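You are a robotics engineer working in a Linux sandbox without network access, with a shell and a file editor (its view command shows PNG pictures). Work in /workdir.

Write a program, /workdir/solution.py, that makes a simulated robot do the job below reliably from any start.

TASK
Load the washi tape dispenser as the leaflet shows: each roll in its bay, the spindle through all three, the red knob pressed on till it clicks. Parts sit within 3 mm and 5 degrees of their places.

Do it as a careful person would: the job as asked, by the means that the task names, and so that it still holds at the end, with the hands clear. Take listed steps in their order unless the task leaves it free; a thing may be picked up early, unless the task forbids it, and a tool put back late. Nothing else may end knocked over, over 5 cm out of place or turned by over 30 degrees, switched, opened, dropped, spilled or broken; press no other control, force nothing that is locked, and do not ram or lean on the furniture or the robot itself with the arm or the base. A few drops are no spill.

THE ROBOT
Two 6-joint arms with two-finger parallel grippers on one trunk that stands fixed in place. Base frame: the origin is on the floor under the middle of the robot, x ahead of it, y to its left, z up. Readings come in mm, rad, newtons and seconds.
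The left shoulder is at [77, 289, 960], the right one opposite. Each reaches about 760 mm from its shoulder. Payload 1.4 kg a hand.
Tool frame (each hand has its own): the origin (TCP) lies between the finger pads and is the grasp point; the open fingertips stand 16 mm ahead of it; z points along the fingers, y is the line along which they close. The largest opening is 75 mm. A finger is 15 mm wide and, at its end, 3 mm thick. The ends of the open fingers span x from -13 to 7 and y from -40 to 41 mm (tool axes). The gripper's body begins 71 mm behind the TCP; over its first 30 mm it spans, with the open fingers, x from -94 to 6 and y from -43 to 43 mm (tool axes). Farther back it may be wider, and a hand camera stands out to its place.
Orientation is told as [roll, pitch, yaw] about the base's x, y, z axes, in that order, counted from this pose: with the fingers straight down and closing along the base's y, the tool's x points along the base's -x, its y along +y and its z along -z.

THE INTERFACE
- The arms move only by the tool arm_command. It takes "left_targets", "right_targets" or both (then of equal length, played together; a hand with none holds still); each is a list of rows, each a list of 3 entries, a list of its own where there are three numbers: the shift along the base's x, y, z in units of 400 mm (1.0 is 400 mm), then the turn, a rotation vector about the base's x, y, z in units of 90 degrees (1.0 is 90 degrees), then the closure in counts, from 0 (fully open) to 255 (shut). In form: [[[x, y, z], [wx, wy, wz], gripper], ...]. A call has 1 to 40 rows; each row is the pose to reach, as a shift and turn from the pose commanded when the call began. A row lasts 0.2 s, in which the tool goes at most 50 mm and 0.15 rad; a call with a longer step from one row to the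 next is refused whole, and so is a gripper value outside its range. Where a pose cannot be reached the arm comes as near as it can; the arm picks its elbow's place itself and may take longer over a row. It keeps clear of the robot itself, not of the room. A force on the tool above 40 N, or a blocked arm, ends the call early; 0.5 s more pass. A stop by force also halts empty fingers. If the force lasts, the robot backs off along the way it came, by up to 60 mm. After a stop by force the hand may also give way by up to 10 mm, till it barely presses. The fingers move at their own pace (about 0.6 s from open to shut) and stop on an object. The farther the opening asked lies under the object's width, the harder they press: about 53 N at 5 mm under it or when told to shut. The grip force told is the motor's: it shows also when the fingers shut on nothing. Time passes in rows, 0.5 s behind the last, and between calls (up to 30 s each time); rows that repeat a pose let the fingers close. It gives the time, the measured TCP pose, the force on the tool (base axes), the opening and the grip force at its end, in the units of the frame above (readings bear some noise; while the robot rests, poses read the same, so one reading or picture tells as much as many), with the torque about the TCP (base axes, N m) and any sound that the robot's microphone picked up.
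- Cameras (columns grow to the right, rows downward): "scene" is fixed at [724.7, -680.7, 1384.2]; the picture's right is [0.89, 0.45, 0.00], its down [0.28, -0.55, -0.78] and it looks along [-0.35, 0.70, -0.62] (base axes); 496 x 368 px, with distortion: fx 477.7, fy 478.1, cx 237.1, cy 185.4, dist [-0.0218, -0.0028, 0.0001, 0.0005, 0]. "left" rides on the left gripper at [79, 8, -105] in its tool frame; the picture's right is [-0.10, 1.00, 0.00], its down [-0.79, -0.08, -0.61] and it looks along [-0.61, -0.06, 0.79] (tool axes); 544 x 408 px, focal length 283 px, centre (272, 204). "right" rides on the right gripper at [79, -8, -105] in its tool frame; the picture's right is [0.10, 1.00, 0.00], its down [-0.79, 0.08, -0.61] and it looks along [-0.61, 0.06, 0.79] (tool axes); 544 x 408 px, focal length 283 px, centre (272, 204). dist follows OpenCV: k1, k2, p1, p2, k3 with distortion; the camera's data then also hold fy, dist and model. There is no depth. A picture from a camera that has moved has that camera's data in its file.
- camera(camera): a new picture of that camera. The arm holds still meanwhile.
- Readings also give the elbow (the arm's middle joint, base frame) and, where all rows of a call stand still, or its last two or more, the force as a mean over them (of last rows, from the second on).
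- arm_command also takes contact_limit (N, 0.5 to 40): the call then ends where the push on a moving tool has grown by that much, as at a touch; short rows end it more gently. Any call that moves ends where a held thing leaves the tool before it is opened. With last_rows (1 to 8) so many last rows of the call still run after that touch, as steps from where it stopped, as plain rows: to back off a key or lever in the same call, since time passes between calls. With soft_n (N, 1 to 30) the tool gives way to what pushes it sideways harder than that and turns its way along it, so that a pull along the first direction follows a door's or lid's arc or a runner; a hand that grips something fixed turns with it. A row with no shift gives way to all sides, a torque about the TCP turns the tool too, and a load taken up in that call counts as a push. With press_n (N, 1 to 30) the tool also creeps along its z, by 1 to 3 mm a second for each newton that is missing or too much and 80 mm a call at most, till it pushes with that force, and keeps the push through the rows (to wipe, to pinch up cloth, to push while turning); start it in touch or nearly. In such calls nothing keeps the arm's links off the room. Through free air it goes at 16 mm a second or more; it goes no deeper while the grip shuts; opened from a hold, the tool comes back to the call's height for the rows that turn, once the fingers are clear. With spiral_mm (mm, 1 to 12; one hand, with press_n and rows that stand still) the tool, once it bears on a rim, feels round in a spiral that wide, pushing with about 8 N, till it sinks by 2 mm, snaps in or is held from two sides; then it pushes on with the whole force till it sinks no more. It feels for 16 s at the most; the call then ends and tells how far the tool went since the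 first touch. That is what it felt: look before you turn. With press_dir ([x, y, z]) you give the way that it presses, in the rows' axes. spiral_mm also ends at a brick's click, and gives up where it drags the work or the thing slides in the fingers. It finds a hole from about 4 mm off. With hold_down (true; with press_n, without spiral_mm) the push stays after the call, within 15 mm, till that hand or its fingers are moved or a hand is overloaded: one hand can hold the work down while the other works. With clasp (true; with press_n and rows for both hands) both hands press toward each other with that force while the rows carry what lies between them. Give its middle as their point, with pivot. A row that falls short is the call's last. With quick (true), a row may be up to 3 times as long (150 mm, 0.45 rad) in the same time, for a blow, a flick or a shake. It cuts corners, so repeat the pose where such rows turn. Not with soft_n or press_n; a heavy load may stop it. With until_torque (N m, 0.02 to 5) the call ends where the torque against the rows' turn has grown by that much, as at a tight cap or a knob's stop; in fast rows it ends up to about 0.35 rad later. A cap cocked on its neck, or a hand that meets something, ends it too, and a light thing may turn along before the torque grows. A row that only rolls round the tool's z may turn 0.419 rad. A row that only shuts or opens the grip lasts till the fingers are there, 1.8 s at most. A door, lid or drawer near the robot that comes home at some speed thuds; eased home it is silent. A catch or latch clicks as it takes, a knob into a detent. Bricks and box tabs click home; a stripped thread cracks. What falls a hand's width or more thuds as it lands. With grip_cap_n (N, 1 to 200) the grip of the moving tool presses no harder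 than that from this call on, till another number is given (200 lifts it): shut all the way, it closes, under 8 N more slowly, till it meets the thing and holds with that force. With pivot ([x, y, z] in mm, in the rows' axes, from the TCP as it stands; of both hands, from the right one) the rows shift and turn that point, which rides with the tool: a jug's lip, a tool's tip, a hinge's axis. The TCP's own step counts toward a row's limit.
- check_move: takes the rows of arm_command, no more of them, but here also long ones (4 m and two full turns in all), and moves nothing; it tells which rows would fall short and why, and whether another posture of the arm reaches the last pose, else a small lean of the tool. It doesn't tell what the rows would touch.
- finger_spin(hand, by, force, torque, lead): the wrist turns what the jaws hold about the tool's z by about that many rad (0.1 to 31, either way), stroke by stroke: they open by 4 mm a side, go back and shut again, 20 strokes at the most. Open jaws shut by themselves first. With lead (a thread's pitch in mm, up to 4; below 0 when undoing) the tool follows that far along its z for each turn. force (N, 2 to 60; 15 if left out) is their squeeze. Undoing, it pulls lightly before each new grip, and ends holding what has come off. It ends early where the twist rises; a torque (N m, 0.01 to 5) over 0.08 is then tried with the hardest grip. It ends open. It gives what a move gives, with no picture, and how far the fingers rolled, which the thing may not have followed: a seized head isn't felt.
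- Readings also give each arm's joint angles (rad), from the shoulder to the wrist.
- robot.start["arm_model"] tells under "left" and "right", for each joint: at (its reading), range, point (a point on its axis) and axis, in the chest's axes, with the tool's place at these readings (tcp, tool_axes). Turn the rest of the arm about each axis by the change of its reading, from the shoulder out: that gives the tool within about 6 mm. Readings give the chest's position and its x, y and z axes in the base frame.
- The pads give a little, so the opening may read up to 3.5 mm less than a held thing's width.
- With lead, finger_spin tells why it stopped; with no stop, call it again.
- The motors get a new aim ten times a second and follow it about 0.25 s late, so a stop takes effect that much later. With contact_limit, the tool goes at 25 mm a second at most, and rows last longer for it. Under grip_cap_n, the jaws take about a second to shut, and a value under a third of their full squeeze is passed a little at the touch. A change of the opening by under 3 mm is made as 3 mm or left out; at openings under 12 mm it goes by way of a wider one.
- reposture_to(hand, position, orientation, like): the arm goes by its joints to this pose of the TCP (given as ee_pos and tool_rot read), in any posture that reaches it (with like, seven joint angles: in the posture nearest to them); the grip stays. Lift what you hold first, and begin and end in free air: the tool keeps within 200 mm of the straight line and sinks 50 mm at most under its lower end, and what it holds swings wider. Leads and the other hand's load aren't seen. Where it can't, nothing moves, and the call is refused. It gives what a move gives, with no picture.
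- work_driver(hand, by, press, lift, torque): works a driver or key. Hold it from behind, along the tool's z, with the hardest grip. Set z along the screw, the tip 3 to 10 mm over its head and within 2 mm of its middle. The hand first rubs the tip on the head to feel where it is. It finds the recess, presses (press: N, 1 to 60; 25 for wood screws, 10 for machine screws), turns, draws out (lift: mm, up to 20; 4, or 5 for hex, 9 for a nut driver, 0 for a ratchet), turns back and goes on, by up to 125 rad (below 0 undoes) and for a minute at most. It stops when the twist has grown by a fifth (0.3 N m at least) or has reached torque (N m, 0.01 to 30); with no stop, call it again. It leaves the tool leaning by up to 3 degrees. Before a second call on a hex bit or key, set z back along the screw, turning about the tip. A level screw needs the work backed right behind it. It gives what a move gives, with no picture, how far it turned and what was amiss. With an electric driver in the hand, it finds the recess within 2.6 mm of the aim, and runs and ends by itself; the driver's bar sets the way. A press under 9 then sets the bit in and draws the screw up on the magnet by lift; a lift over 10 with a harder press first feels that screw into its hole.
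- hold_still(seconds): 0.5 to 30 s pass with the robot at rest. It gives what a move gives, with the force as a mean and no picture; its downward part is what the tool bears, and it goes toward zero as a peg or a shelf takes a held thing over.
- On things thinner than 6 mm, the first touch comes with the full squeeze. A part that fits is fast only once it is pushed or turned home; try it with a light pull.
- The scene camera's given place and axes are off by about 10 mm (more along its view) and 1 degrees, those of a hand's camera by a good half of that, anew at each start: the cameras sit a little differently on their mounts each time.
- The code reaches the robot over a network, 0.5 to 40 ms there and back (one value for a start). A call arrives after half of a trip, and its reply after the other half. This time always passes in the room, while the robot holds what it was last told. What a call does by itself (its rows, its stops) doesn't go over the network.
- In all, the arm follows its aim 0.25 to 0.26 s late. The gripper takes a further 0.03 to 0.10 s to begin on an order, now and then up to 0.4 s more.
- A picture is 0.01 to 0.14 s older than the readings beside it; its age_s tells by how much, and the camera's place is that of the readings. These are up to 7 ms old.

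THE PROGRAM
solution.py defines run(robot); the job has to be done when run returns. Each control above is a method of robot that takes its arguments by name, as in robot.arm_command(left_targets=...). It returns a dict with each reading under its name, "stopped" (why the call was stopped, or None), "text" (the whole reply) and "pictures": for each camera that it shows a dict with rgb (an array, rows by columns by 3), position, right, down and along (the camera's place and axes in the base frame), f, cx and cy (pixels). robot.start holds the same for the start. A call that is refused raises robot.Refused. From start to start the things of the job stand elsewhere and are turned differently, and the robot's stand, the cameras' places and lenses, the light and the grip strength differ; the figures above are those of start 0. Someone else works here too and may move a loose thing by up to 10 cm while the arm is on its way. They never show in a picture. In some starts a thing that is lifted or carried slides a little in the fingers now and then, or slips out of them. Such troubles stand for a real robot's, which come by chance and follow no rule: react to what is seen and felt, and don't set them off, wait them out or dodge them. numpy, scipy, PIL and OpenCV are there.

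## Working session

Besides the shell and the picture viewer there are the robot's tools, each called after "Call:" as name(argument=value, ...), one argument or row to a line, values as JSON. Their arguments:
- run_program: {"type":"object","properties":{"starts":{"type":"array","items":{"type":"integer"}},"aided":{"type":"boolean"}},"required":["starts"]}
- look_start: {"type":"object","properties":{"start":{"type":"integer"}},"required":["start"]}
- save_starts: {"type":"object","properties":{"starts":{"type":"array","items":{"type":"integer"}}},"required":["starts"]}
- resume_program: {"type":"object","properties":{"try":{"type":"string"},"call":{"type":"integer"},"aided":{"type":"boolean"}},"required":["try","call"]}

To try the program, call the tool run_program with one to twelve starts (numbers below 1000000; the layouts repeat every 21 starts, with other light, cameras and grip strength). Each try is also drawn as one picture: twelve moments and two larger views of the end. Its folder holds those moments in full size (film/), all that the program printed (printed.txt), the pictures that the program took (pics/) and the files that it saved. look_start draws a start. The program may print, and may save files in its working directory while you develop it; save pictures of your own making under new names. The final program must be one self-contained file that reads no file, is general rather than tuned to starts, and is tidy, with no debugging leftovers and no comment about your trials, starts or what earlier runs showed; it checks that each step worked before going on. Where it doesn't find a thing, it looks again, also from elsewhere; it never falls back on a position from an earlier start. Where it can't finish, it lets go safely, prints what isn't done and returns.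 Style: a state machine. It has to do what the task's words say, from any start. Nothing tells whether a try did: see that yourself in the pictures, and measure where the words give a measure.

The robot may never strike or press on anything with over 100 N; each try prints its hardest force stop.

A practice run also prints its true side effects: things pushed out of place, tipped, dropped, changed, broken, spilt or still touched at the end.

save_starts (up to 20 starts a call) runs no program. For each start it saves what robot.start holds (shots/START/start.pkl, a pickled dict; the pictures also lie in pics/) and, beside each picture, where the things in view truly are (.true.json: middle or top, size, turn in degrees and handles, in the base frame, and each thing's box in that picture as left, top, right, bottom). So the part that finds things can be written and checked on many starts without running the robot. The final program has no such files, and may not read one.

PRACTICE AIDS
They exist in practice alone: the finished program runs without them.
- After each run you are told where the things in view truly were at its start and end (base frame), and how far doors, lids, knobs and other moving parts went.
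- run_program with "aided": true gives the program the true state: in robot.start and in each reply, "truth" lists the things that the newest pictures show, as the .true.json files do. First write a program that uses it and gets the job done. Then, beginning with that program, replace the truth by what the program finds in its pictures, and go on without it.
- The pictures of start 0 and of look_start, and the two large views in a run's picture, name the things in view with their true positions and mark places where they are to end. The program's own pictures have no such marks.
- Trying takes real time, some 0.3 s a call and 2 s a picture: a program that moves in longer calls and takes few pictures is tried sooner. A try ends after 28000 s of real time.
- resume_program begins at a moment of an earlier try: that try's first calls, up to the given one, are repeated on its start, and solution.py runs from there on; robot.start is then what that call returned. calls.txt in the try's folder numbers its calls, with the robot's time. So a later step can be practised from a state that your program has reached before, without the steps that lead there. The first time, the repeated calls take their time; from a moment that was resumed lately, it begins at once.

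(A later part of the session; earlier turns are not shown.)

```bash
cd /workdir; ls; ls runs | tail -15; wc -l src/*; cat runs/044_start181/printed.txt; cat runs/044_start181/calls.txt | tail -120
```

```text
__pycache__
build.sh
dev
pics
runs
shots
solution.py
src
start0
v
042_start170
042_start171
043_start164
044_start172
044_start173
044_start174
044_start175
044_start176
044_start177
044_start178
044_start179
044_start180
044_start181
044_start182
044_start183
   136 src/a_geom.py
   231 src/b_arm.py
   172 src/c_solid.py
   197 src/d_view.py
   130 src/e_world.py
   358 src/f_scene.py
   540 src/g_plan.py
   259 src/h_work.py
   340 src/i_job.py
  2363 total
fetch: the stand isn't where it was expected
thread_spindle: something is in the way
set_down: a pose is out of reach
set_down: a pose is out of reach
set_down: a pose is out of reach
set_down: a pose is out of reach
set_down: a pose is out of reach
set_down: a pose is out of reach
set_down: a pose is out of reach
set_down: a pose is out of reach
set_down: a pose is out of reach
set_down: a pose is out of reach
set_down: a pose is out of reach
set_down: a pose is out of reach
give_up: a pose is out of reach
give_up: a pose is out of reach
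release: a pose is out of reach
Not done: the spindle isn't in its place.
Not done: the knob isn't in its place.
215 345.6 s camera
216 345.6 s camera
217 346.5 s camera
218 346.5 s camera
219 349.3 s arm_command
220 349.3 s camera
221 354.2 s arm_command
222 354.2 s camera
223 358.6 s arm_command
224 362.7 s arm_command
225 362.7 s camera
226 362.8 s camera
227 363.7 s camera
228 363.7 s camera
229 366.4 s arm_command
230 366.4 s camera
231 371.2 s arm_command
232 371.2 s camera
233 375.6 s arm_command
234 379.6 s arm_command
235 379.6 s camera
236 379.6 s camera
237 380.4 s camera
238 380.4 s camera
239 383.1 s arm_command
240 383.1 s camera
241 387.7 s arm_command
242 387.7 s camera
243 392.1 s arm_command
244 396.1 s arm_command
245 396.1 s camera
246 396.1 s camera
247 396.9 s camera
248 396.9 s camera
249 399.6 s arm_command
250 399.6 s camera
251 404.2 s arm_command
252 404.2 s camera
253 408.6 s arm_command
254 412.6 s arm_command
255 412.6 s camera
256 412.6 s camera
257 413.4 s camera
258 413.4 s camera
259 416.1 s arm_command
260 416.1 s camera
261 420.6 s arm_command
262 420.6 s camera
263 424.9 s arm_command
264 429.1 s arm_command
265 429.1 s camera
266 429.1 s camera
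267 429.8 s camera
268 429.8 s camera
269 432.6 s arm_command
270 432.6 s camera
271 437.0 s arm_command
272 437.0 s camera
273 441.4 s arm_command
274 445.8 s arm_command
275 445.8 s camera
276 445.8 s camera
277 446.7 s camera
278 446.8 s camera
279 449.5 s arm_command
280 449.5 s camera
281 454.1 s arm_command
282 454.1 s camera
283 458.4 s arm_command
284 462.4 s arm_command
285 462.4 s camera
286 462.5 s camera
287 463.3 s camera
288 463.3 s camera
289 466.1 s arm_command
290 466.1 s camera
291 470.5 s arm_command
292 470.5 s camera
293 474.9 s arm_command
294 478.9 s arm_command
295 478.9 s camera
296 478.9 s camera
297 479.7 s camera
298 479.7 s camera
299 482.4 s arm_command
300 482.4 s camera
301 486.9 s arm_command
302 486.9 s camera
303 491.2 s arm_command
304 495.5 s arm_command
305 495.5 s camera
306 495.5 s camera
307 496.4 s camera
308 496.4 s camera
309 499.2 s arm_command
310 499.2 s camera
311 503.8 s arm_command
312 503.8 s camera
313 508.1 s arm_command
314 512.7 s arm_command
315 512.7 s camera
316 512.8 s camera
317 513.6 s camera
318 513.6 s camera
319 516.4 s arm_command
320 516.4 s camera
321 520.9 s arm_command
322 520.9 s camera
323 525.3 s arm_command
324 529.1 s arm_command
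325 529.1 s camera
326 529.1 s camera
327 533.3 s arm_command
328 533.3 s camera
329 533.3 s camera
330 537.6 s arm_command
331 537.6 s camera
332 537.6 s camera
333 539.7 s arm_command
334 540.8 s arm_command
```

```bash
cd /workdir; cat src/i_job.py
```

```text
# ---------------------------------------------------------------- the job

# Poses to look from, for the left hand: azimuth, tilt and place of the tool.
OVERVIEW = [(-8, 0, (300, 130, 1010)), (-8, 24, (350, 140, 1030)), (-8, 46, (340, 150, 1050))]
ELSEWHERE = [(-60, 5, (400, 220, 930)), (20, -15, (330, 110, 930)), (-25, 10, (450, 100, 940))]
PATIENCE = 14                               # troubles before the job is given up


class Job(Worker):
    """The state machine: each state is a method that returns the next one, or None at the end."""

    def __init__(self, robot):
        super().__init__(robot)
        self.parts = [t for t in self.world.things.values() if t is not self.stand]     # in the leaflet's order
        self.spindle, self.knob = self.parts[-2:]
        self.move = self.source = None      # the move under way, and the place that its thing was taken from
        self.backing = None                 # the right hand's grip on the head, while the knob is pressed on
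        self.shifts, self.searches = Counter(), Counter()
        self.choices = self.troubles = 0
        self.setbacks = 0                   # troubles of the move under way

    def run(self):
        state = self.survey
        while state:
            #D note_state(self,state)
            try:
                state = state()
            except (Changed, Stopped, ValueError, self.robot.Refused) as trouble:
                #D say('TROUBLE',trouble)
                print(f"{state.__name__}: {trouble}")
                self.troubles, self.setbacks = self.troubles + 1, self.setbacks + 1
                self.world.shyness = min(self.world.shyness + 10 * isinstance(trouble, Barred), 20)
                if state == self.release:
                    break
                state = self.recover if self.troubles < PATIENCE + 2 else self.release
        for part in self.parts:
            if not self.done(part):
                print(f"Not done: the {part.name}{' roll' * (part.name in ROLLS)} isn't in its place.")

    def done(self, part):
        return self.world.loaded(part) and (part is not self.knob or self.clicked())

    def before_pin(self, by):
        return self.move.end @ shift(-PIN_LENGTH - by, 0, 0)

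    def scout(self, lookouts):
        """Pictures from these poses, by the hands that are free."""
        world, views = self.world, []
        for azimuth, tilt, (x, y, z) in lookouts:
            for arm in (a for a in self.arms if not world.held(a)):
                goal = arm.joints(pose(hand_turn(arm.side * azimuth * DEG, tilt * DEG), (x, arm.side * y, z)))
                if world.ease_at(arm, goal[None], 75, {}, None, [self.other(arm).q])[0] > GOOD:
                    with suppress(Changed):
                        self.go(arm, goal, 75)
                        views.append(self.picture(arm))
        return views

    def view_stand(self):
        """Pictures of the stand from near by, by the hands that are free."""
        world, views = self.world, []
        for arm in (a for a in self.arms if not world.held(a)):
            target = world.pose(self.stand) @ shift(-25 * arm.side, *AXIS + [0, 30])
            self.go(arm, world.viewpoint(arm, target, (-0.3 * arm.side, -0.4, 1), (3, 1, 1)), 75)
            views.append(self.picture(arm))
            self.park(arm)
        return views

    def locate(self, views):
        """Check where the things are, and search for those that aren't there."""
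        world = self.world
        for thing in world.things.values():
            if thing in world.known() and not isinstance(thing.parent, Arm) and not self.is_there(thing, views):
                world.lose(thing)
            if thing.origin is None:
                world.find(thing, views)
        world.note_rest()

    def is_there(self, thing, views):
        """Whether a thing is seen at its place, or else near it on the table."""
        world, before = self.world, self.world.save()
        score = world.judge(thing, views, unseen=1)
        if score < (0.33 if thing.parent is None else 0.2):
            world.restore(before)
        if thing.parent is self.stand:
            return score > 0.2
        return world.find_again(thing, views, score) or score > (0.22 if self.alarms[thing] < 2 else 0.33)

    # states

    def survey(self):
        """Look over the table, and learn how the cameras sit and what colour they give it."""
        world, views = self.world, []
        for azimuth, tilt, (x, y, z) in OVERVIEW:
            self.follow({a: [a.joints(pose(hand_turn(a.side * azimuth * DEG, tilt * DEG), (x, a.side * y, z)))]
                         for a in self.arms}, FAST)
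            views += [self.picture(arm) for arm in self.arms]
        for arm in self.arms:
            locate_camera(arm, [v for v in views if v.arm is arm])
        world.set_white(views)
        if not world.find(self.stand, views) and not world.find(self.stand, views + self.scout(ELSEWHERE[:2])):
            print("The stand isn't to be seen.")
            return None
        world.find_leaflet(views)
        world.map_table(views)
        for part in self.parts:
            world.find(part, views)
        world.map_table(views)
        world.note_rest()
        return self.choose

    def search(self):
        """Look again; from elsewhere if something is still missing, and closely at what lies on the stand."""
        world = self.world
        missing = [t for t in self.parts if t not in world.known() and not t.handled]
        views = [self.picture(arm) for arm in self.arms] + self.scout(OVERVIEW[:2])
        self.locate(views)
        if len(world.known()) < len(world.things):
            for arm in filter(world.held, self.arms):
                self.go(arm, world.aside(arm))
                views += [self.picture(arm)] + self.scout(OVERVIEW[:2])
            views += self.scout(ELSEWHERE)
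            self.locate(views)
        inside = [t for t in world.known() if t.parent is self.stand and not world.threaded(t)]
        close = self.view_stand() if inside else []
        for part in inside:
            if world.judge(part, close, unseen=1) < 0.62 or not world.loaded(part):
                world.find(part, views + close, world.middle(part))
        world.claim(t for t in missing if t in world.known())
        self.searches.update(t for t in world.things.values() if t not in world.known())
        return self.choose

    def choose(self):
        """Decide on the next move toward the first part that isn't in its place."""
        world = self.world
        #D report(self)
        part = next((p for p in self.parts if not self.done(p)), None)
        for thing in (t for t in world.things.values() if t not in world.known()):
            if self.searches[thing] < (2 if thing in (part, self.stand) else 1):
                return self.search
        self.choices += 1
        if self.stand.origin is None or part and part.origin is None or self.choices > 3 * PATIENCE:
            return self.give_up
        if any(map(world.held, self.arms)):
            return self.go_on
        if part is None:
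            return self.inspect
        self.move, self.setbacks = world.next_move(part, self.shifts), 0
        return self.fetch if self.move else self.give_up

    def fetch(self):
        """Take the thing of the chosen move, and see that it is held."""
        move, world = self.move, self.world
        arm, thing = move.arm, move.thing
        threaded = thing.parent is self.stand and world.threaded(thing)
        self.park(self.other(arm))
        self.reach_for(move)
        self.source = world.middle(thing)
        world.note_rest()
        self.clasp(move)
        if not threaded:
            self.pick_up(move)
        return self.delivery()

    def delivery(self):
        if not self.move.loads:
            return self.set_down
        return {self.spindle: self.thread_spindle, self.knob: self.offer_knob}.get(self.move.thing, self.seat_roll)

    def go_on(self):
        """After a setback, deliver what the hand holds if that can still be done, and else lay it down."""
        move, world = self.move, self.world
        if not move.loads or self.setbacks > 2 or not world.can_load(move) or world.unsettled():
            self.move = world.laying(move, self.source)
        return self.delivery()

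    def set_down(self):
        """Put the held thing at its new place on the table."""
        self.lay_down(self.move)
        self.shifts[self.move.thing] += 1
        return self.choose

    def seat_roll(self):
        """Lower the held roll into its bay, seen by both cameras."""
        move, world = self.move, self.world
        arm, roll = move.arm, move.thing
        high, over, near = (shift(x, 0, z) @ move.end for x, z in zip(ENTRY[roll.name], DESCENT))
        middle = ROLLS[roll.name][1], AXIS[0], 55
        self.arrive(move, high, move.end, middle, (0.2 * move.end[0, 0], -0.5, 1), (8, 0.3, 0.3))
        self.bring(move, over, (1.2, 3, 3, 2 * DEG), self.arms)
        self.bring(move, near, (2, 2, 3, 2 * DEG), self.arms)
        for back, drop in ((0.8, 7), (1.8, 9), (0, 11)):        # a leaning hand jams only on the ridge ahead of it
            low, last = (shift(0, 0, z) @ move.end @ shift(-back, 0, 0) for z in (17, 1))
            self.bring(move, low, (1, 1.5, 2.5, 1.2 * DEG), self.arms)
            self.glide(arm, self.loading_pose(move, last), GENTLE, free=False)
            self.confirm(self.arms, self.stand, roll)
            #D say('before release',world.in_stand(roll)[:3,3]-move.end[:3,3])
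            if world.misfit(roll)[0] < drop:
                break
        else:
            raise Changed(f"the {roll.name} roll doesn't go down into its bay")
        self.leave_in_stand(arm)
        self.confirm(self.arms, self.stand, roll)
        #D say('seated',roll.name,roll.origin[:3,3]-move.end[:3,3],roll.origin[:3,0]*57)
        return self.choose

    def thread_spindle(self):
        """Slide the held spindle through the uprights and the rolls, stage by stage."""
        move, world, arm, spindle = self.move, self.world, self.right, self.spindle
        length = SHAFT_LENGTH + PIN_LENGTH

        def short(by):
            return move.end @ shift(-by, 0, 0)
        if world.shortfall(spindle) > length:
            self.arrive(move, shift(0, 0, LIFT) @ short(TRAVEL), short(TRAVEL), (70, *AXIS), (-0.2, -1, 0.6), (3, 1, 3))
            self.bring(move, short(TRAVEL), (2, 2, 2, 1.5 * DEG), self.arms)
            self.bring(move, short(length + 3), (1.5, 1, 1, 1 * DEG), self.arms)
        for by, tight in ((102, False), (85, True), (55, False), (20, False), (0, True)):
            for push in (1.0, 2.0, 2.8) if tight else (0, 1.0, 2.0):
                if world.shortfall(spindle) > by + 2.5:
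                    path = self.working_in(move, short(by), 0, (push > 0) * (0.4 + 0.3 * push) * DEG)
                    self.follow({arm: path}, GENTLE, {arm: -push * world.pose(self.stand)[:3, 0]}, 8, free=False)
                    self.confirm(self.arms, self.stand, spindle)
                    #D say('insert',by,push,world.in_stand(spindle)[:3,3]-short(by)[:3,3],world.in_stand(spindle)[:3,0]*57,world.pose(self.stand)[:2,3],heading(world.pose(self.stand))*57.3)
            if world.shortfall(spindle) > by + THREADED["spindle"] - 1:
                raise Changed("the spindle doesn't go in")
        self.leave_in_stand(arm)
        self.confirm(self.arms, self.stand, spindle)
        #D say('seated spindle',spindle.origin[:3,3]-move.end[:3,3],spindle.origin[:3,0]*57)
        return self.choose

    def offer_knob(self):
        """Line the knob up with the pin, and take hold of the spindle's head to back it."""
        move, world = self.move, self.world
        apart = not world.threaded(self.knob)
        if apart:
            start = shift(0, 0, LIFT) @ self.before_pin(15)
            self.arrive(move, start, self.before_pin(0), (-65, *AXIS), (0, -1, 1), (5, 0.5, 0.5))
            self.bring(move, self.before_pin(9), (2, 1.5, 1.5, 1.2 * DEG), self.arms)
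        self.backing = world.regrip(self.spindle, [self.left.joints(self.loading_pose(move, move.end))])
        self.reach_for(self.backing, watchful=False)
        self.clasp(self.backing)
        return self.engage_knob if apart else self.press_knob

    def engage_knob(self):
        """Work the knob onto the pin lightly. Where it meets the pin's end instead, line it up anew."""
        world, left, right = self.world, self.left, self.right
        for force, radius in ((2.5, 0.7), (2, 1.2), (1.5, 2.2), (2.5, 3)):
            self.confirm([right], self.stand, self.spindle)
            self.bring(self.move, self.before_pin(3), (2, 0.6, 0.6, 1.2 * DEG), [left])
            self.squeeze({left: self.working_in(self.move, self.move.end, radius, 0),
                          right: self.working_in(self.backing, self.backing.end, 0, 0.3 * radius * DEG)}, force, 20)
            left_to_go = gap(world.pose(self.knob), world.pose(self.spindle))[0] + FLEX * force - SPAN
            #D say('engage',force,'left to go %.1f'%left_to_go,world.in_stand(self.knob)[:3,3],world.in_stand(self.spindle)[:3,3])
            if left_to_go < 4.5:
                return self.press_knob
            self.bear({arm: np.zeros(3) for arm in self.arms})
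        raise Changed("the knob doesn't go onto the pin")

    def press_knob(self):
        """Press the knob and the spindle's head together till it clicks."""
        world, left, right = self.world, self.left, self.right
        goals = {move.arm: [move.arm.joints(self.loading_pose(move, move.end))] for move in (self.move, self.backing)}
        for peak in (20, 24, 28, 32):
            if not self.clicked():
                with suppress(Stopped):     # the robot eases off by itself where a push seems to be blocked
                    self.squeeze(goals, 10)
                    #D say('press',peak,world.in_stand(self.knob)[:3,3],world.in_stand(self.spindle)[:3,3],left.force,right.force)
                    self.surge(peak / 10)
        self.squeeze(goals, 0.5, 10)
        if not self.clicked():
            raise Changed("the knob doesn't click")
        self.leave_in_stand(left)
        self.follow({right: goals[right]}, GENTLE, {right: -1.2 * world.pose(self.stand)[:3, 0]}, 4, free=False)
        self.leave_in_stand(right)
        return self.choose

    def inspect(self):
        """See that every part sits in its place, and take the hands away."""
        world = self.world
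        for arm in self.arms:
            self.park(arm)
        views = self.view_stand()
        for thing in world.things.values():
            world.judge(thing, views)
            #D if thing is not self.stand: say('final',thing.name,world.in_stand(thing)[:3,3]-seats(thing.name)[0][:3,3],'%.1f'%(world.misfit(thing)[1]*57))
        return None if all(map(self.done, self.parts)) else self.choose

    def recover(self):
        """Get the hands out of harm's way with what they still hold."""
        world = self.world
        for arm in (a for a in self.arms if world.held(a) and not self.holds(a)):
            world.lose(world.held(arm))
        pushing = {arm: np.zeros(3) for arm in self.arms if arm.push.any() and world.held(arm) is not self.stand}
        if pushing:
            self.bear(pushing)
        for arm in self.arms:
            thing = world.held(arm)
            axial = thing in (self.spindle, self.knob) and self.stand in world.known()
            short = world.shortfall(thing) if axial else np.inf
            clear = TRAVEL if thing is self.spindle else PIN_LENGTH + 10
            if thing is None and arm.closure == 255 and arm.width > 3:
                self.let_go(arm, arm.width)
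            elif self.clicked() if thing is self.knob else short < THREADED["spindle"]:
                self.leave_in_stand(arm)
            elif short < clear:
                self.glide(arm, pose(p=(short - clear) * world.pose(thing)[:3, 0]) @ arm.tool(), 2 * GENTLE, free=False)
            height = world.table + 115 - arm.tool()[2, 3]
            if height > 10 or world.held(arm) is self.stand:
                with suppress(Barred, Changed):
                    (self.lift if world.held(arm) else self.withdraw)(arm, max(height, 0))
        if self.troubles >= PATIENCE:
            return self.give_up
        return self.search if world.leaflet else self.survey

    def give_up(self):
        """Lay down what a hand holds, and take the hands away."""
        world = self.world
        if any(map(world.held, self.arms)):
            self.lay_down(world.laying(self.move, self.source))
        for arm in self.arms:
            self.park(arm)

    def release(self):
        """Where nothing else works, lower what a hand holds till it meets something, and let go."""
        world = self.world
        for arm in filter(world.held, self.arms):
            load = world.held(arm)
            path = arm.joints(pose(p=np.outer(np.arange(0, -300, -3), UP)) @ arm.tool())
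            touch = np.argmax(world.ease_at(arm, path, arm.width, {load: None}, load) < 0)
            with suppress(Stopped):
                self.follow({arm: path[:touch + 1]}, SLOW, free=False)
            self.let_go(arm, arm.width)
            world.lose(load)
            self.withdraw(arm, 80)


def run(robot):
    Job(robot).run()
```

```bash
cd /workdir; cat src/h_work.py
```

```text
# ---------------------------------------------------------------- skills

STAND_WEIGHT, STAND_MIDDLE = 5.8, (0, 0, 15)
LIFT = 45.0
SPAN = SHAFT_LENGTH + (HEAD_LENGTH + KNOB_LENGTH) / 2       # from the head's middle to the seated knob's
FLEX = 0.68                                 # mm for each newton that the hands press together with
# A roll comes down clear of its neighbours: its heights over the seat, and its offsets along the axis there.
DESCENT = (68, 55, 32)
ENTRY = {"teal": (5, 5, 2), "pink": (2, 2, 0), "yellow": (-2.3, -2.3, -2)}


class Changed(Exception):
    """Things aren't as the plan took them to be."""


class Worker(Body):
    """Looks, takes things and puts them down."""

    def __init__(self, robot):
        super().__init__(robot)
        self.world = Planner(self.arms)
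        self.stand, self.other = self.world.stand, self.world.other
        self.views = []                     # the newest pictures
        self.alarms = Counter()             # how often each thing was missed

    def picture(self, arm):
        return View(self.robot.camera(camera=arm.hand)["pictures"][arm.hand], arm, self.arms)

    def look(self, arms, things):
        """Refine the poses of the things from new pictures; tells the best score of each that was in sight."""
        for arm in self.arms:
            self.world.age(arm, arm.q)
        self.views, scores = [self.picture(arm) for arm in arms], {}
        #D before=snap(self)
        for view in self.views:
            for thing in things:
                score = self.world.track(view, thing)
                #D note_track(self,view,thing,score)
                if score is not None:
                    scores[thing] = max(score, scores.get(thing, 0))
        #D note_look(self,before,things)
        return scores

    def confirm(self, arms, *things, hidden=False):
        """See that the things are in their places. With `hidden`, or in a hand, they may be out of sight."""
        scores = self.look(arms, things)
        for thing in things:
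            if scores.get(thing, hidden or isinstance(thing.parent, Arm)) < Scene.SEEN:
                raise Changed(f"the {thing.name} isn't where it was expected")

    def watch(self, arm, *things):
        """See these things and look over all others, since they may have been moved meanwhile."""
        world = self.world
        before = {t: world.pose(t) for t in world.known() if t.parent is None}
        scores = self.look([arm, self.other(arm)], world.known())
        for thing in things:
            if scores.get(thing, 0) < Scene.SEEN:
                self.alarms[thing] += 1
                raise Changed(f"the {thing.name} isn't where it was expected")
        for other, M in before.items():
            score = scores.get(other, 1) if self.alarms[other] < 3 else 1
            missing = not world.find_again(other, self.views, score) and score < 0.15
            distance, angle = gap(world.pose(other), M)
            if missing or distance > 22 or angle > 0.4:
                self.alarms[other] += 1
                raise Changed(f"the {other.name} isn't where it was")

    def go(self, arm, goal, width=None):
        """Travel to these joint angles, while the fingers open to this width. An idle arm makes way."""
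        world, other, span = self.world, self.other(arm), max(arm.width, width or 0)
        if np.abs(goal - arm.q).max() < 0.02:
            if width is not None and arm.closure != closure_for(width):
                self.set_fingers(arm, width)
            return
        route, parked = world.route(arm, goal, span, other.q), world.parked(other)
        if route.ease < GOOD + 0.3 and not world.held(other) and np.abs(parked - other.q).max() > 0.1:
            first, then = world.route(other, parked, other.width, arm.q), world.route(arm, goal, span, parked)
            if first.safe and first.cost + then.cost < route.cost + 500 and then.ease > route.ease:
                #D say('go',other.hand,len(first.path),round(first.ease,1),'makes way',round(route.ease,1))
                self.follow({other: first.path}, FAST)
                route = then
        #D say('go',arm.hand,len(route.path),round(route.ease,1))
        if not route.safe:
            raise Changed("there is no free way")
        arm.closure = arm.closure if width is None else closure_for(width)
        self.follow({arm: route.path}, FAST if route.ease > FAIR else 0.6 * FAST)

    def park(self, arm):
        self.go(arm, self.world.parked(arm), 75)

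    def miss(self, arm, M):
        distance, angle = gap(arm.tool(), M)
        return np.hypot(distance, 50 * angle)

    def glide(self, arm, M, speed=SLOW, within=0.0, free=True):
        """Go straight to a pose. With `within`, make up for what the joints fall short by."""
        for attempt in range(4):
            path = arm.joints(line(arm.tool(), M, 5))
            if free and arm.room(path[-1]) < min(-0.3, arm.room(arm.q)):
                raise Changed("a pose is out of reach")
            self.follow({arm: path}, GENTLE if attempt else speed, free=free)
            #D say('  glide',arm.hand,attempt,'miss %.1f'%self.miss(arm,M),M[:3,3]-arm.tool()[:3,3])
            if not 0 < within < self.miss(arm, M):
                return
            if self.miss(arm, M) > (8 if attempt > 1 else 12):
                raise Changed("something is in the way")

    def reach_for(self, move, watchful=True):
        """Bring the open fingers round a thing, by sight."""
        arm, thing, world = move.arm, move.thing, self.world
        marks = [self.stand] if thing.parent is self.stand else []

        def tool(height):
            return above(world.pose(thing) @ move.spin @ move.grip, height)
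        self.go(arm, arm.joints(tool(HOVER)), move.width + OPENING)
        if watchful:
            self.watch(arm, thing)
        else:
            self.confirm([arm], *marks, thing)
        for height, within in ((24, 2), (0, 1.5)):
            try:
                self.glide(arm, tool(height), within=within)
            except (Changed, Stopped):
                world.failed.append(tool(0))
                raise
            self.confirm([arm], *marks, thing, hidden=True)
        if self.miss(arm, tool(0)) > 1.5:
            self.glide(arm, tool(0), GENTLE, 1)

    def clasp(self, move):
        """Shut the fingers on a thing, which they centre between them."""
        arm, thing, world = move.arm, move.thing, self.world
        place = inv(arm.tool()) @ world.pose(thing) @ move.spin
        self.set_fingers(arm, 0)
        #D say('clasp',thing.name,arm.width,untwist(place@move.grip)*[1,1,1,57,57,57])
        off = untwist(place @ move.grip) * [1, 0, 1, 0, 1, 0]
        world.put(thing, arm.tool() @ twist(off) @ inv(move.grip), (1, 0.4, 1), (DEG, 2 * DEG, DEG), arm)
        thing.handled = True
        arm.push_point = apply(thing.origin, [STAND_MIDDLE if thing is self.stand else (0, 0, 0)])[0]
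        self.check_hold(arm)

    def holds(self, arm):
        thing = self.world.held(arm)
        return -6 < arm.width - grip_width(thing.name, inv(thing.origin)) < 3

    def check_hold(self, arm):
        if not self.holds(arm):
            raise Changed(f"the {self.world.held(arm).name} isn't held well")

    def lift(self, arm, height=LIFT):
        if self.world.held(arm) is self.stand:
            self.bear({arm: STAND_WEIGHT * UP})
        self.glide(arm, shift(0, 0, height) @ arm.tool())
        self.check_hold(arm)

    def pick_up(self, move):
        """Lift what has been clasped. If it is caught on something, put it back and let go."""
        arm, thing, rest = move.arm, move.thing, move.arm.tool()
        self.lift(arm)
        if arm.tool()[2, 3] - rest[2, 3] < LIFT - 18:
            self.glide(arm, rest, free=False)
            self.let_go(arm, move.width)
            self.world.lose(thing)
            raise Changed(f"the {thing.name} doesn't come up")
        self.confirm([arm], thing)

    def holding(self, move, M):
        """The tool's pose that brings what it holds to M."""
        place = move.thing.origin
        return M @ inv(place if move.thing is self.stand else spun(place, inv(move.grip)[:3, 1]))

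    def loading_pose(self, move, place):
        return self.holding(move, self.world.pose(self.stand) @ place)

    def let_go(self, arm, width):
        if arm.push.any():
            self.bear({arm: np.zeros(3)})
        self.set_fingers(arm, width + OPENING - 3)

    def withdraw(self, arm, height=LIFT):
        self.glide(arm, above(arm.tool(), height))

    def leave_in_stand(self, arm):
        """Let go of a part that has reached its seat, or is threaded, and take the hand away."""
        world, part = self.world, self.world.held(arm)
        place = seats(part.name)[0]
        if part.name not in ROLLS:
            place = place @ shift(-max(world.shortfall(part), -2), 0, 0)
        self.let_go(arm, WIDTHS[part.name])
        world.put(part, world.pose(self.stand) @ place, (1.5, 0.7, 0.7), (0, 0.7 * DEG, 0.7 * DEG), self.stand)
        self.withdraw(arm)

    def lay_down(self, move):
        """Set the held thing down on the table, or as near to that as the fingers allow."""
        arm, thing, world = move.arm, move.thing, self.world
        height, hand = move.end[2, 3] - world.table, hand_spheres(arm.width)

        def tool(over):
            M = self.holding(move, pose(move.end[:3, :3], [*move.end[:2, 3], height]))
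            lowest = (apply(M, hand[:, :3])[:, 2] - hand[:, 3]).min()
            return shift(0, 0, world.table + over + max(0, 1 - lowest)) @ M
        self.park(self.other(arm))
        self.go(arm, arm.joints(tool(40)))
        self.check_hold(arm)
        self.watch(arm, thing)
        self.glide(arm, tool(10), within=2)
        self.confirm([arm], thing)
        self.glide(arm, tool(-1), GENTLE, free=False)
        self.let_go(arm, move.width)
        world.lay(thing, pose(move.end[:3, :3], [*world.pose(thing)[:2, 3], world.table + height]), 3, 3 * DEG)
        self.withdraw(arm)
        self.confirm([arm], thing)

    def bring(self, move, place, within, arms):
        """Bring the held part to a place in the stand's frame, by sight. `within` gives what may be
        left along the stand's axes in mm, and of the angle."""
        arm, thing, world = move.arm, move.thing, self.world
        for attempt in range(5):
            self.glide(arm, self.loading_pose(move, place), within=min(within[:3]))
            self.check_hold(arm)
            self.confirm(arms, self.stand, thing)
            now = world.in_stand(thing)
            off = np.abs([*(now - place)[:3, 3], np.linalg.norm(np.cross(now[:3, 0], place[:3, 0]))]) / within
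            #D say('bring',thing.name,place[:3,3],'off',(now-place)[:3,3],'%.1f'%(off[3]*within[3]*57),'in hand',untwist(spun(thing.origin,inv(move.grip)[:3,1])@move.grip)*[1,1,1,57,57,57])
            if off.max() < 1 + 0.2 * attempt:
                return
        if off.max() > 2.5:
            raise Changed(f"the {thing.name} can't be lined up")

    def arrive(self, move, start, entry, middle, toward, weights):
        """Carry the part to `start`, in the stand's frame. The other hand's camera takes a place from which
        it sees the part at `entry`, and where it is clear of the way to the seat and up from there."""
        world, arm, other = self.world, move.arm, self.other(move.arm)
        self.go(arm, arm.joints(self.loading_pose(move, start)))
        self.check_hold(arm)
        stand = world.pose(self.stand)
        start, entering, seated = (self.loading_pose(move, place) for place in (start, entry, move.end))
        way = [above(seated, LIFT), *line(entering, seated, 30), *line(entering, start, 30), entering]
        beside, things = arm.joints(np.array(way)), [(move.thing, stand @ entry), (self.stand, stand)]
        self.go(other, world.viewpoint(other, stand @ shift(*middle), toward, weights, beside, things), 75)
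        self.watch(arm, self.stand, move.thing)
        if not world.can_load(move):
            raise Changed(f"the {move.thing.name} can't be loaded as it is held")

    def working_in(self, move, place, radius, nod):
        """Joint angles that take the held part to a place in the stand's frame, circling."""
        goal = self.world.pose(self.stand) @ place
        now = spun(self.world.pose(move.thing), goal[:3, 1])
        return [move.arm.joints(self.holding(move, M)) for M in circling(now, goal, radius, nod)]

    def squeeze(self, paths, force, rows=8):
        """Take both hands along their paths, while they come to push toward each other with this force."""
        axis = self.world.pose(self.stand)[:3, 0]
        self.follow(paths, GENTLE, {self.left: force * axis, self.right: -force * axis}, rows, free=False)

    def clicked(self):
        return "snap" in self.heard or "click" in self.heard
```

```bash
cd /workdir; sed -n 1,290p src/g_plan.py
```

```text
# ---------------------------------------------------------------- planning

LENGTHS = {"knob": KNOB_LENGTH, "spindle": HEAD_LENGTH, **{name: ROLLS[name][0] for name in ROLLS}}
WIDTHS = {"stand": OUTER - INNER, "knob": 2 * KNOB_RADIUS, "spindle": 2 * HEAD_RADIUS,
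          **dict.fromkeys(ROLLS, 2 * ROLL_RADIUS)}
OPENING = 15.0                              # more than a thing's width, as the fingers come and go
HOVER = 60.0
CLUTTER_HEIGHT = 52.0                       # taken for the things on the table that aren't the job's
MARGIN = 1.5                                # round the job's things, for the doubt in their places
TRUNK = (168, 872), (130, 1030)             # front and top of the two blocks that the robot's body keeps within
PRESS = 24.0                                # N, that the knob may take
MOST_LEAD = 0.53                            # rad, by which a command may lead its joint in that push
TRAVEL = SHAFT_LENGTH + PIN_LENGTH + 8      # of the spindle, from before the stand to its place
THREADED = {"spindle": 14.0, "knob": 6.0}   # so far short of its seat a part stays in place without a hand
TIGHT, BARE, FAIR, GOOD = -0.6, 0.1, 0.6, 1.2       # ease of a pose; see Space.ease_at


def grip(name, azimuth, tilt):
    """The tool's pose in a part's frame: the pads lie on its diameter and stay behind its leading face."""
    R, middle = hand_turn(azimuth * DEG, tilt * DEG), np.array([0, 0, 8.0])
    pad = (np.array([[-6, 0, 15], [7, 0, 16], [7, 0, -8], [-25, 0, -8]]) - middle) @ R.T
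    lead = pad[:2 if name in ROLLS else 4, 0].max()
    return pose(R, [LENGTHS[name] / 2 - (1.5 if name == "spindle" else 3) - lead, 0, 0] - R @ middle)


def loading_grips(name):
    """The grips by which a part can be put into the stand."""
    ways = {"spindle": [(180, -12), (180, 0), (180, -25), (0, 42), (180, 12), (0, 52)],
            "knob": [(0, 58), (0, 63), (0, 42)],
            **dict.fromkeys(ROLLS, [(0, 58), (0, 63), (0, 45), (0, 30)])}
    return [grip(name, *way) for way in ways[name]]


def shifting_grips(name):
    """The grips by which a thing can be moved about on the table."""
    if name == "stand":
        return [shift(k * (INNER + OUTER) / 2, 5, 50) @ pose(hand_turn(side * np.pi / 2, tilt * DEG)) @ shift(0, 0, -6)
                for k in (-1, 1) for side in (-1, 1) for tilt in (0, 15, 30, 45)]
    if name == "spindle":
        on_shaft = [shift(x, 0, 0) @ pose(hand_turn(azimuth * DEG, tilt * DEG)) @ shift(0, 0, -11)
                    for x in (42, 65) for azimuth in (0, 180) for tilt in (0, 22, 40)]
        return [grip(name, 180, 0), grip(name, 0, 0), *on_shaft]
    grips = [grip(name, 0, tilt) for tilt in (90, 105, 120, 128, 135, 75, 60, 45, 20, 0)]
    return grips + [HALF_TURN @ G for G in grips if name == "knob"]


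def grip_width(name, G):
    """How wide a thing is between the pads."""
    return 2 * SHAFT_RADIUS if name == "spindle" and G[0, 3] > 25 else WIDTHS[name]


def laying_poses(name):
    """The ways to lay a thing down, the best first. A knob that lies hole up is turned over by way of its side."""
    ways = resting_poses(name)
    return [np.array(ways[k]) for k in {"spindle": [1], "knob": [0, 2]}.get(name, [0])]


def spins(name, step=10, most=180):
    """Turns of a part about its axis, which change nothing."""
    return pose(about(0, [0.0] if name == "stand" else np.arange(-most, most + (most < 180), step) * DEG))


def hand_spheres(width):
    """Centres, radii and the clearance wanted of spheres that stand for the hand."""
    rows, half = [], width / 2
    table = np.array([[*front, *back, thick] for front, back, thick in FINGER])
    for level in (0, 0.3, 0.65, 1, 1.6, 2.2, 2.7, 3.2):
        fx, fz, bx, bz, thick = (np.interp(level, range(len(table)), column) for column in table.T)
        rows += [(fx + t * (bx - fx), k * (half + y), fz + t * (bz - fz), 0, 2 + level)
                 for t in np.linspace(0, 1, 2 + int(level + 0.7)) for k in (-1, 1) for y in (0, thick)]
    rows += [(x, y, -67, 6, 7) for x in (1, -29, -59, -89) for y in np.linspace(-half - 29, half + 29, 6)]
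    rows += [(x, y, -86, 15, 8) for x in (-8, -44, -80) for y in (-29, 0, 29)]
    rows += [(-44, 0, -120, 35, 10), (-44, 0, -150, 35, 10), (-78, 0, -115, 20, 8)]
    rows += [(84, 0, -112, 21, 7), (55, 0, -120, 12, 7), (25, 0, -125, 12, 7)]      # the camera on its bracket
    return np.array(rows, float)


@dataclass
class Move:
    """A way to take a thing and bring it somewhere."""
    ease: float
    arm: Arm
    thing: Thing
    grip: np.ndarray                        # the tool in the thing's frame
    spin: np.ndarray                        # the turn of that frame, which changes nothing, as it is taken
    end: np.ndarray                         # that frame as it is let go
    loads: bool = False                     # whether `end` is in the stand's frame, or else on the table

    @property
    def width(self):
        return grip_width(self.thing.name, self.grip)


@dataclass
class Route:
    path: np.ndarray                        # joint angles
    cost: float
    ease: float                             # the least on the way
    safe: bool


def farness(places, M):
    """How far places on the table are from one, in mm; a turn counts too."""
    return np.linalg.norm((places - M)[..., :2, [0, 3]] * [60, 1], axis=(-2, -1))


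def easiest(moves):
    return max(moves, key=lambda move: move.ease, default=None)


class Space(Scene):
    """Judges poses of the arms, and finds routes and viewpoints."""

    def __init__(self, arms):
        super().__init__(arms)
        self.shyness = 0.0                  # more room for the robot's own parts, once it has asked for that
        self.failed = []                    # poses that a hand couldn't get down to
        self.rest = None                    # pose of the spindle's rest
        self.rest_solid = Solid().block((-36, 36), (-17, 17), (0, REST_HEIGHT + 1), 0)

    def note_rest(self):
        """The rest is wherever the spindle is seen lying on it."""
        spindle = self.things["spindle"]
        if spindle in self.known() and not spindle.handled and spindle.origin[2, 3] > REST_HEIGHT - 4:
            M = self.pose(spindle)
            self.rest = pose(about(2, heading(M)), [*apply(M, [[50.5, 0, 0]])[0, :2], self.table])

    def other(self, arm):
        return self.arms[arm is self.arms[0]]

    def held(self, arm):
        return next((t for t in self.known() if t.parent is arm), None)

    def where(self, thing, poses):
        return poses[thing] if thing in poses else self.pose(thing)

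    def spheres(self, arm, q, width, load=None):
        """Centres of the spheres of an arm at these joint angles, their radii and the clearance wanted."""
        rows = hand_spheres(width)
        if load is not None:
            edges = load.solid.edges[:, :3]
            points = apply(load.origin, edges[::len(edges) // 90 + 1])
            rows = np.vstack([rows, np.c_[points, np.tile([0, 6], (len(points), 1))]])
        elbow, heel, end, wrist, motor, M = arm.links(q + arm.error[:6])
        limb = [wrist, motor, elbow] + [end + (heel - end) * t for t in (0, 0.25, 0.5, 0.75, 1)]
        centres = np.concatenate([apply(M, rows[:, :3]), np.stack(limb, -2)], -2)
        return apply(arm.frames(arm.error)[0], centres), np.r_[rows[:, 3], [42] * 8], np.r_[rows[:, 4], [12] * 8]

    def distance(self, points, poses):
        """From the points to the room and to the things, which `poses` may leave out or put elsewhere.
        There is no room under a thing, since hands come from above."""
        height = points[..., 2] - self.table
        trunk = np.min([np.maximum(points[..., 0] - front, points[..., 2] - top) for front, top in TRUNK], 0)
        out = np.minimum(height, trunk - self.shyness)
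        if self.leaflet:
            out = np.minimum(out, self.before_leaflet(points) - 10)
            clutter = np.maximum(look_up(self.open, points) - 6, height - CLUTTER_HEIGHT)
            out = np.minimum(out, np.maximum(clutter, 0.12 * clutter))      # its outline is only roughly known
        for solid, M in [(t.solid, self.where(t, poses)) for t in self.known()] + [(self.rest_solid, self.rest)]:
            if M is not None:
                level = M[2, 3] - self.table
                low = height < level + 140
                raised = np.maximum(points[low], [-np.inf, -np.inf, self.table + np.clip(level, 10, REST_HEIGHT)])
                out[low] = np.minimum(out[low], solid.distance(apply(inv(M), raised)) - MARGIN)
        return out

    def ease_at(self, arm, q, width, poses, load=None, beside=None):
        """How well an arm keeps from its limits and from obstacles: 0 is touching, 1 is the
        clearance wanted, and more than 2 isn't told. `beside` holds postures of the other arm."""
        ease = (arm.room(q) / 0.12).clip(max=2)
        chosen = ease > TIGHT
        if chosen.any():
            centres, radii, wanted = self.spheres(arm, q[chosen], width, load)
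            free = (self.distance(centres, poses) - radii) / wanted
            free[:, wanted < 3] += 0.4
            if beside is not None:
                other = self.other(arm)
                theirs, sizes, _ = self.spheres(other, np.array(beside), other.width, self.held(other))
                some, others = ((r > 0) | (np.arange(len(r)) % 5 == 0) for r in (radii, sizes))
                theirs, sizes = theirs[:, others].reshape(-1, 3), np.tile(sizes[others], len(beside))
                apart = np.array([(cdist(c, theirs) - sizes).min(1) for c in centres[:, some]])
                free[:, some] = np.minimum(free[:, some], (apart - radii[some] - 12 - self.shyness) / 15)
            ease[chosen] = np.minimum(ease[chosen], free.min(1))
        return ease

    def ease_now(self, arm):
        return self.ease_at(arm, arm.q[None], arm.width, {}, None, [self.other(arm).q])[0]

    def ease(self, arm, tools, width, poses, beside=None):
        """The same for tool poses that are come at from above. Level fingers are preferred."""
        flat = tools.reshape(-1, 4, 4)
        q = arm.joints(flat)
        reach = arm.room(arm.joints(np.array([flat, above(flat, HOVER), shift(0, 0, HOVER) @ flat]))).min(0)
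        ease = reach / 0.12
        chosen = ease > TIGHT
        ease[chosen] = np.minimum(ease[chosen], self.ease_at(arm, q[chosen], width, poses, None, beside))
        for M in self.failed:
            ease -= 0.4 * (np.linalg.norm((flat - M)[:, :3, 1:] * [40, 40, 1], axis=(1, 2)) < 22)
        return (ease + 0.15 * reach.clip(0, 0.7) - 0.6 * flat[:, 2, 1] ** 2).reshape(tools.shape[:-2])

    def parked(self, arm):
        """Out of the other arm's way, with the table in view."""
        places = [(290 - k, arm.side * (300 - k), 1000) for k in (0, 20, 40, 60)]
        q = arm.joints(pose(hand_turn(-arm.side * 45 * DEG, 15 * DEG), places))
        return q[self.ease_at(arm, q, 75, {}).clip(max=1.8).argmax()]

    def aside(self, arm):
        """Low over the table on the arm's own side, for a hand that holds something."""
        load, spots = self.held(arm), GRID[::8, ::8][np.minimum(self.inland, self.open)[::8, ::8] > 40]
        turns = about(2, np.arange(-90, 91, 30) * DEG) @ arm.tool()[:3, :3]
        tools = pose(turns[:, None], np.c_[spots, np.full(len(spots), self.table + 125)]).reshape(-1, 4, 4)
        q = arm.joints(tools)
        ease = self.ease_at(arm, q, arm.width, {load: None}, load).clip(max=1.8)
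        return q[np.argmax(ease + arm.side * tools[:, 1, 3].clip(-200, 200) / 400 - 0.2 * np.abs(q - arm.q).max(1))]

    def route(self, arm, goal, width, beside):
        """The best way to these joint angles, while the other arm is in the posture `beside`."""
        load, other = self.held(arm), self.other(arm)
        centre = pose(hand_turn(-arm.side * 25 * DEG, 10 * DEG), (360, arm.side * 90, 900))
        nodes = [self.parked(arm), arm.joints(centre)]
        for q in (arm.q, goal, (arm.q + goal) / 2):
            M = arm.tool(q)
            home, away = (unit([*d[:2], 0]) for d in (arm.base - M[:3, 3], M[:3, 3] - other.tool(beside)[:3, 3]))
            steps = [30 * UP, 70 * UP, 130 * UP, 30 * UP + 60 * home, 90 * UP + 110 * home, 35 * UP + 60 * away,
                     15 * UP - 60 * M[:3, 2]]
            nodes += list(arm.joints(pose(p=steps) @ M))
        nodes = np.array([arm.q, goal] + [q for q in nodes if arm.room(q) > 0.03])
        poses = {t: None for t in self.known() if load and load in (t, t.parent)}

        def leg(a, b):
            length = np.linalg.norm((b - a) * [500, 400, 350, 200, 180, 100]) + 1
            q = np.linspace(a, b, int(length / 18) + 3)
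            ease = self.ease_at(arm, q, width, poses, load, [beside])
            toll = 1 + 10 * (1.8 - ease).clip(min=0) ** 2 + 300 * (ease < 0.3)
            if load:
                toll += 2 * (look_up(self.inland, arm.tool(q)[:, :3, 3]) < 25)
            return length * toll.mean() + 15, ease.min(), toll.max()
        cost, least, toll = leg(arm.q, goal)
        if toll < 1.5:
            return Route([goal], cost, least, True)
        legs = np.zeros((len(nodes), len(nodes), 3))
        for i, j in zip(*np.triu_indices(len(nodes), 1)):
            legs[i, j] = legs[j, i] = leg(nodes[i], nodes[j])
        before, way = dijkstra(legs[..., 0], indices=1, return_predecessors=True)[1], [0]
        while way[-1] != 1:
            way.append(before[way[-1]])
        costs, eases, _ = legs[way[:-1], way[1:]].T
        ends = [self.ease_at(arm, q[None], width, poses, load, b)[0] for q, b in ((arm.q, [beside]), (goal, None))]
        return Route(nodes[way[1:]], costs.sum(), eases.min(), eases.min() > min(0.4, *ends) - 0.15)

    def viewpoint(self, arm, target, toward, weights, beside=None, things=()):
        """Joint angles for a look at the origin of the frame `target`, as nearly from the direction `toward`
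        as the weights of its axes ask, with these things in sight while the other arm works `beside`."""
        other = self.other(arm)
        beside = [other.q] if beside is None else beside
        turns = np.array([hand_turn(*np.array([az, tilt, roll]) * DEG) for az in range(-135, 136, 15)
                          for tilt in range(-20, 61, 10) for roll in (-45, -22, 0, 22, 45)])
        tools = np.concatenate([pose(turns, target[:3, 3] - turns[..., 2] * far) for far in (65, 100, 150, 220)])
        q = arm.joints(tools)
        eyes = (tools @ arm.mount)[:, :3, 3]
        rays = apply(inv(target), eyes)
        far = np.linalg.norm(rays, axis=1)
        score = -((rays / far[:, None] - unit(toward)) ** 2) @ weights - far / 250 - 0.12 * np.abs(q - arm.q).max(1)
        order = [i for i in np.argsort(-score) if arm.room(q[i]) > 0.12][:1500]
        ease = self.ease_at(arm, q[order], 75, {}, None, [other.q, *beside])
        score[order] += 0.6 * ease.clip(max=1.8)
        order = sorted(np.array(order)[ease > 1.1], key=lambda i: -score[i])[:60]
        hand, covers = hand_solid(round(other.width)), inv(other.tool(beside[-1]))
        points = [apply(M, t.solid.edges[::len(t.solid.edges) // 60 + 1, :3]) for t, M in things]
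        for i in order:
            for p in points:
                score[i] -= 1.5 * hand.hides(apply(covers, eyes[i:i + 1])[0], apply(covers, p), 2).mean()
        barred = []
        for i in sorted(order, key=lambda i: -score[i]):
            if len(barred) < 5 and all(np.abs(q[i] - p).max() > 0.4 for p in barred):
                if self.route(arm, q[i], 75, other.q).ease > min(FAIR + 0.2, self.ease_now(arm) - 0.1):
                    return q[i]
                barred.append(q[i])
        return arm.q


class Planner(Space):
    """Chooses grips, and places for the stand and for parts that lie badly. Where a method
    takes `poses`, it reckons with things at these poses, or away where they are None."""

    def taking(self, arm, thing, G, M, poses, beside=None):
        """Best ease of holding a thing at M by this grip, and the spin of the thing's frame for it."""
        turns = spins(thing.name)
```

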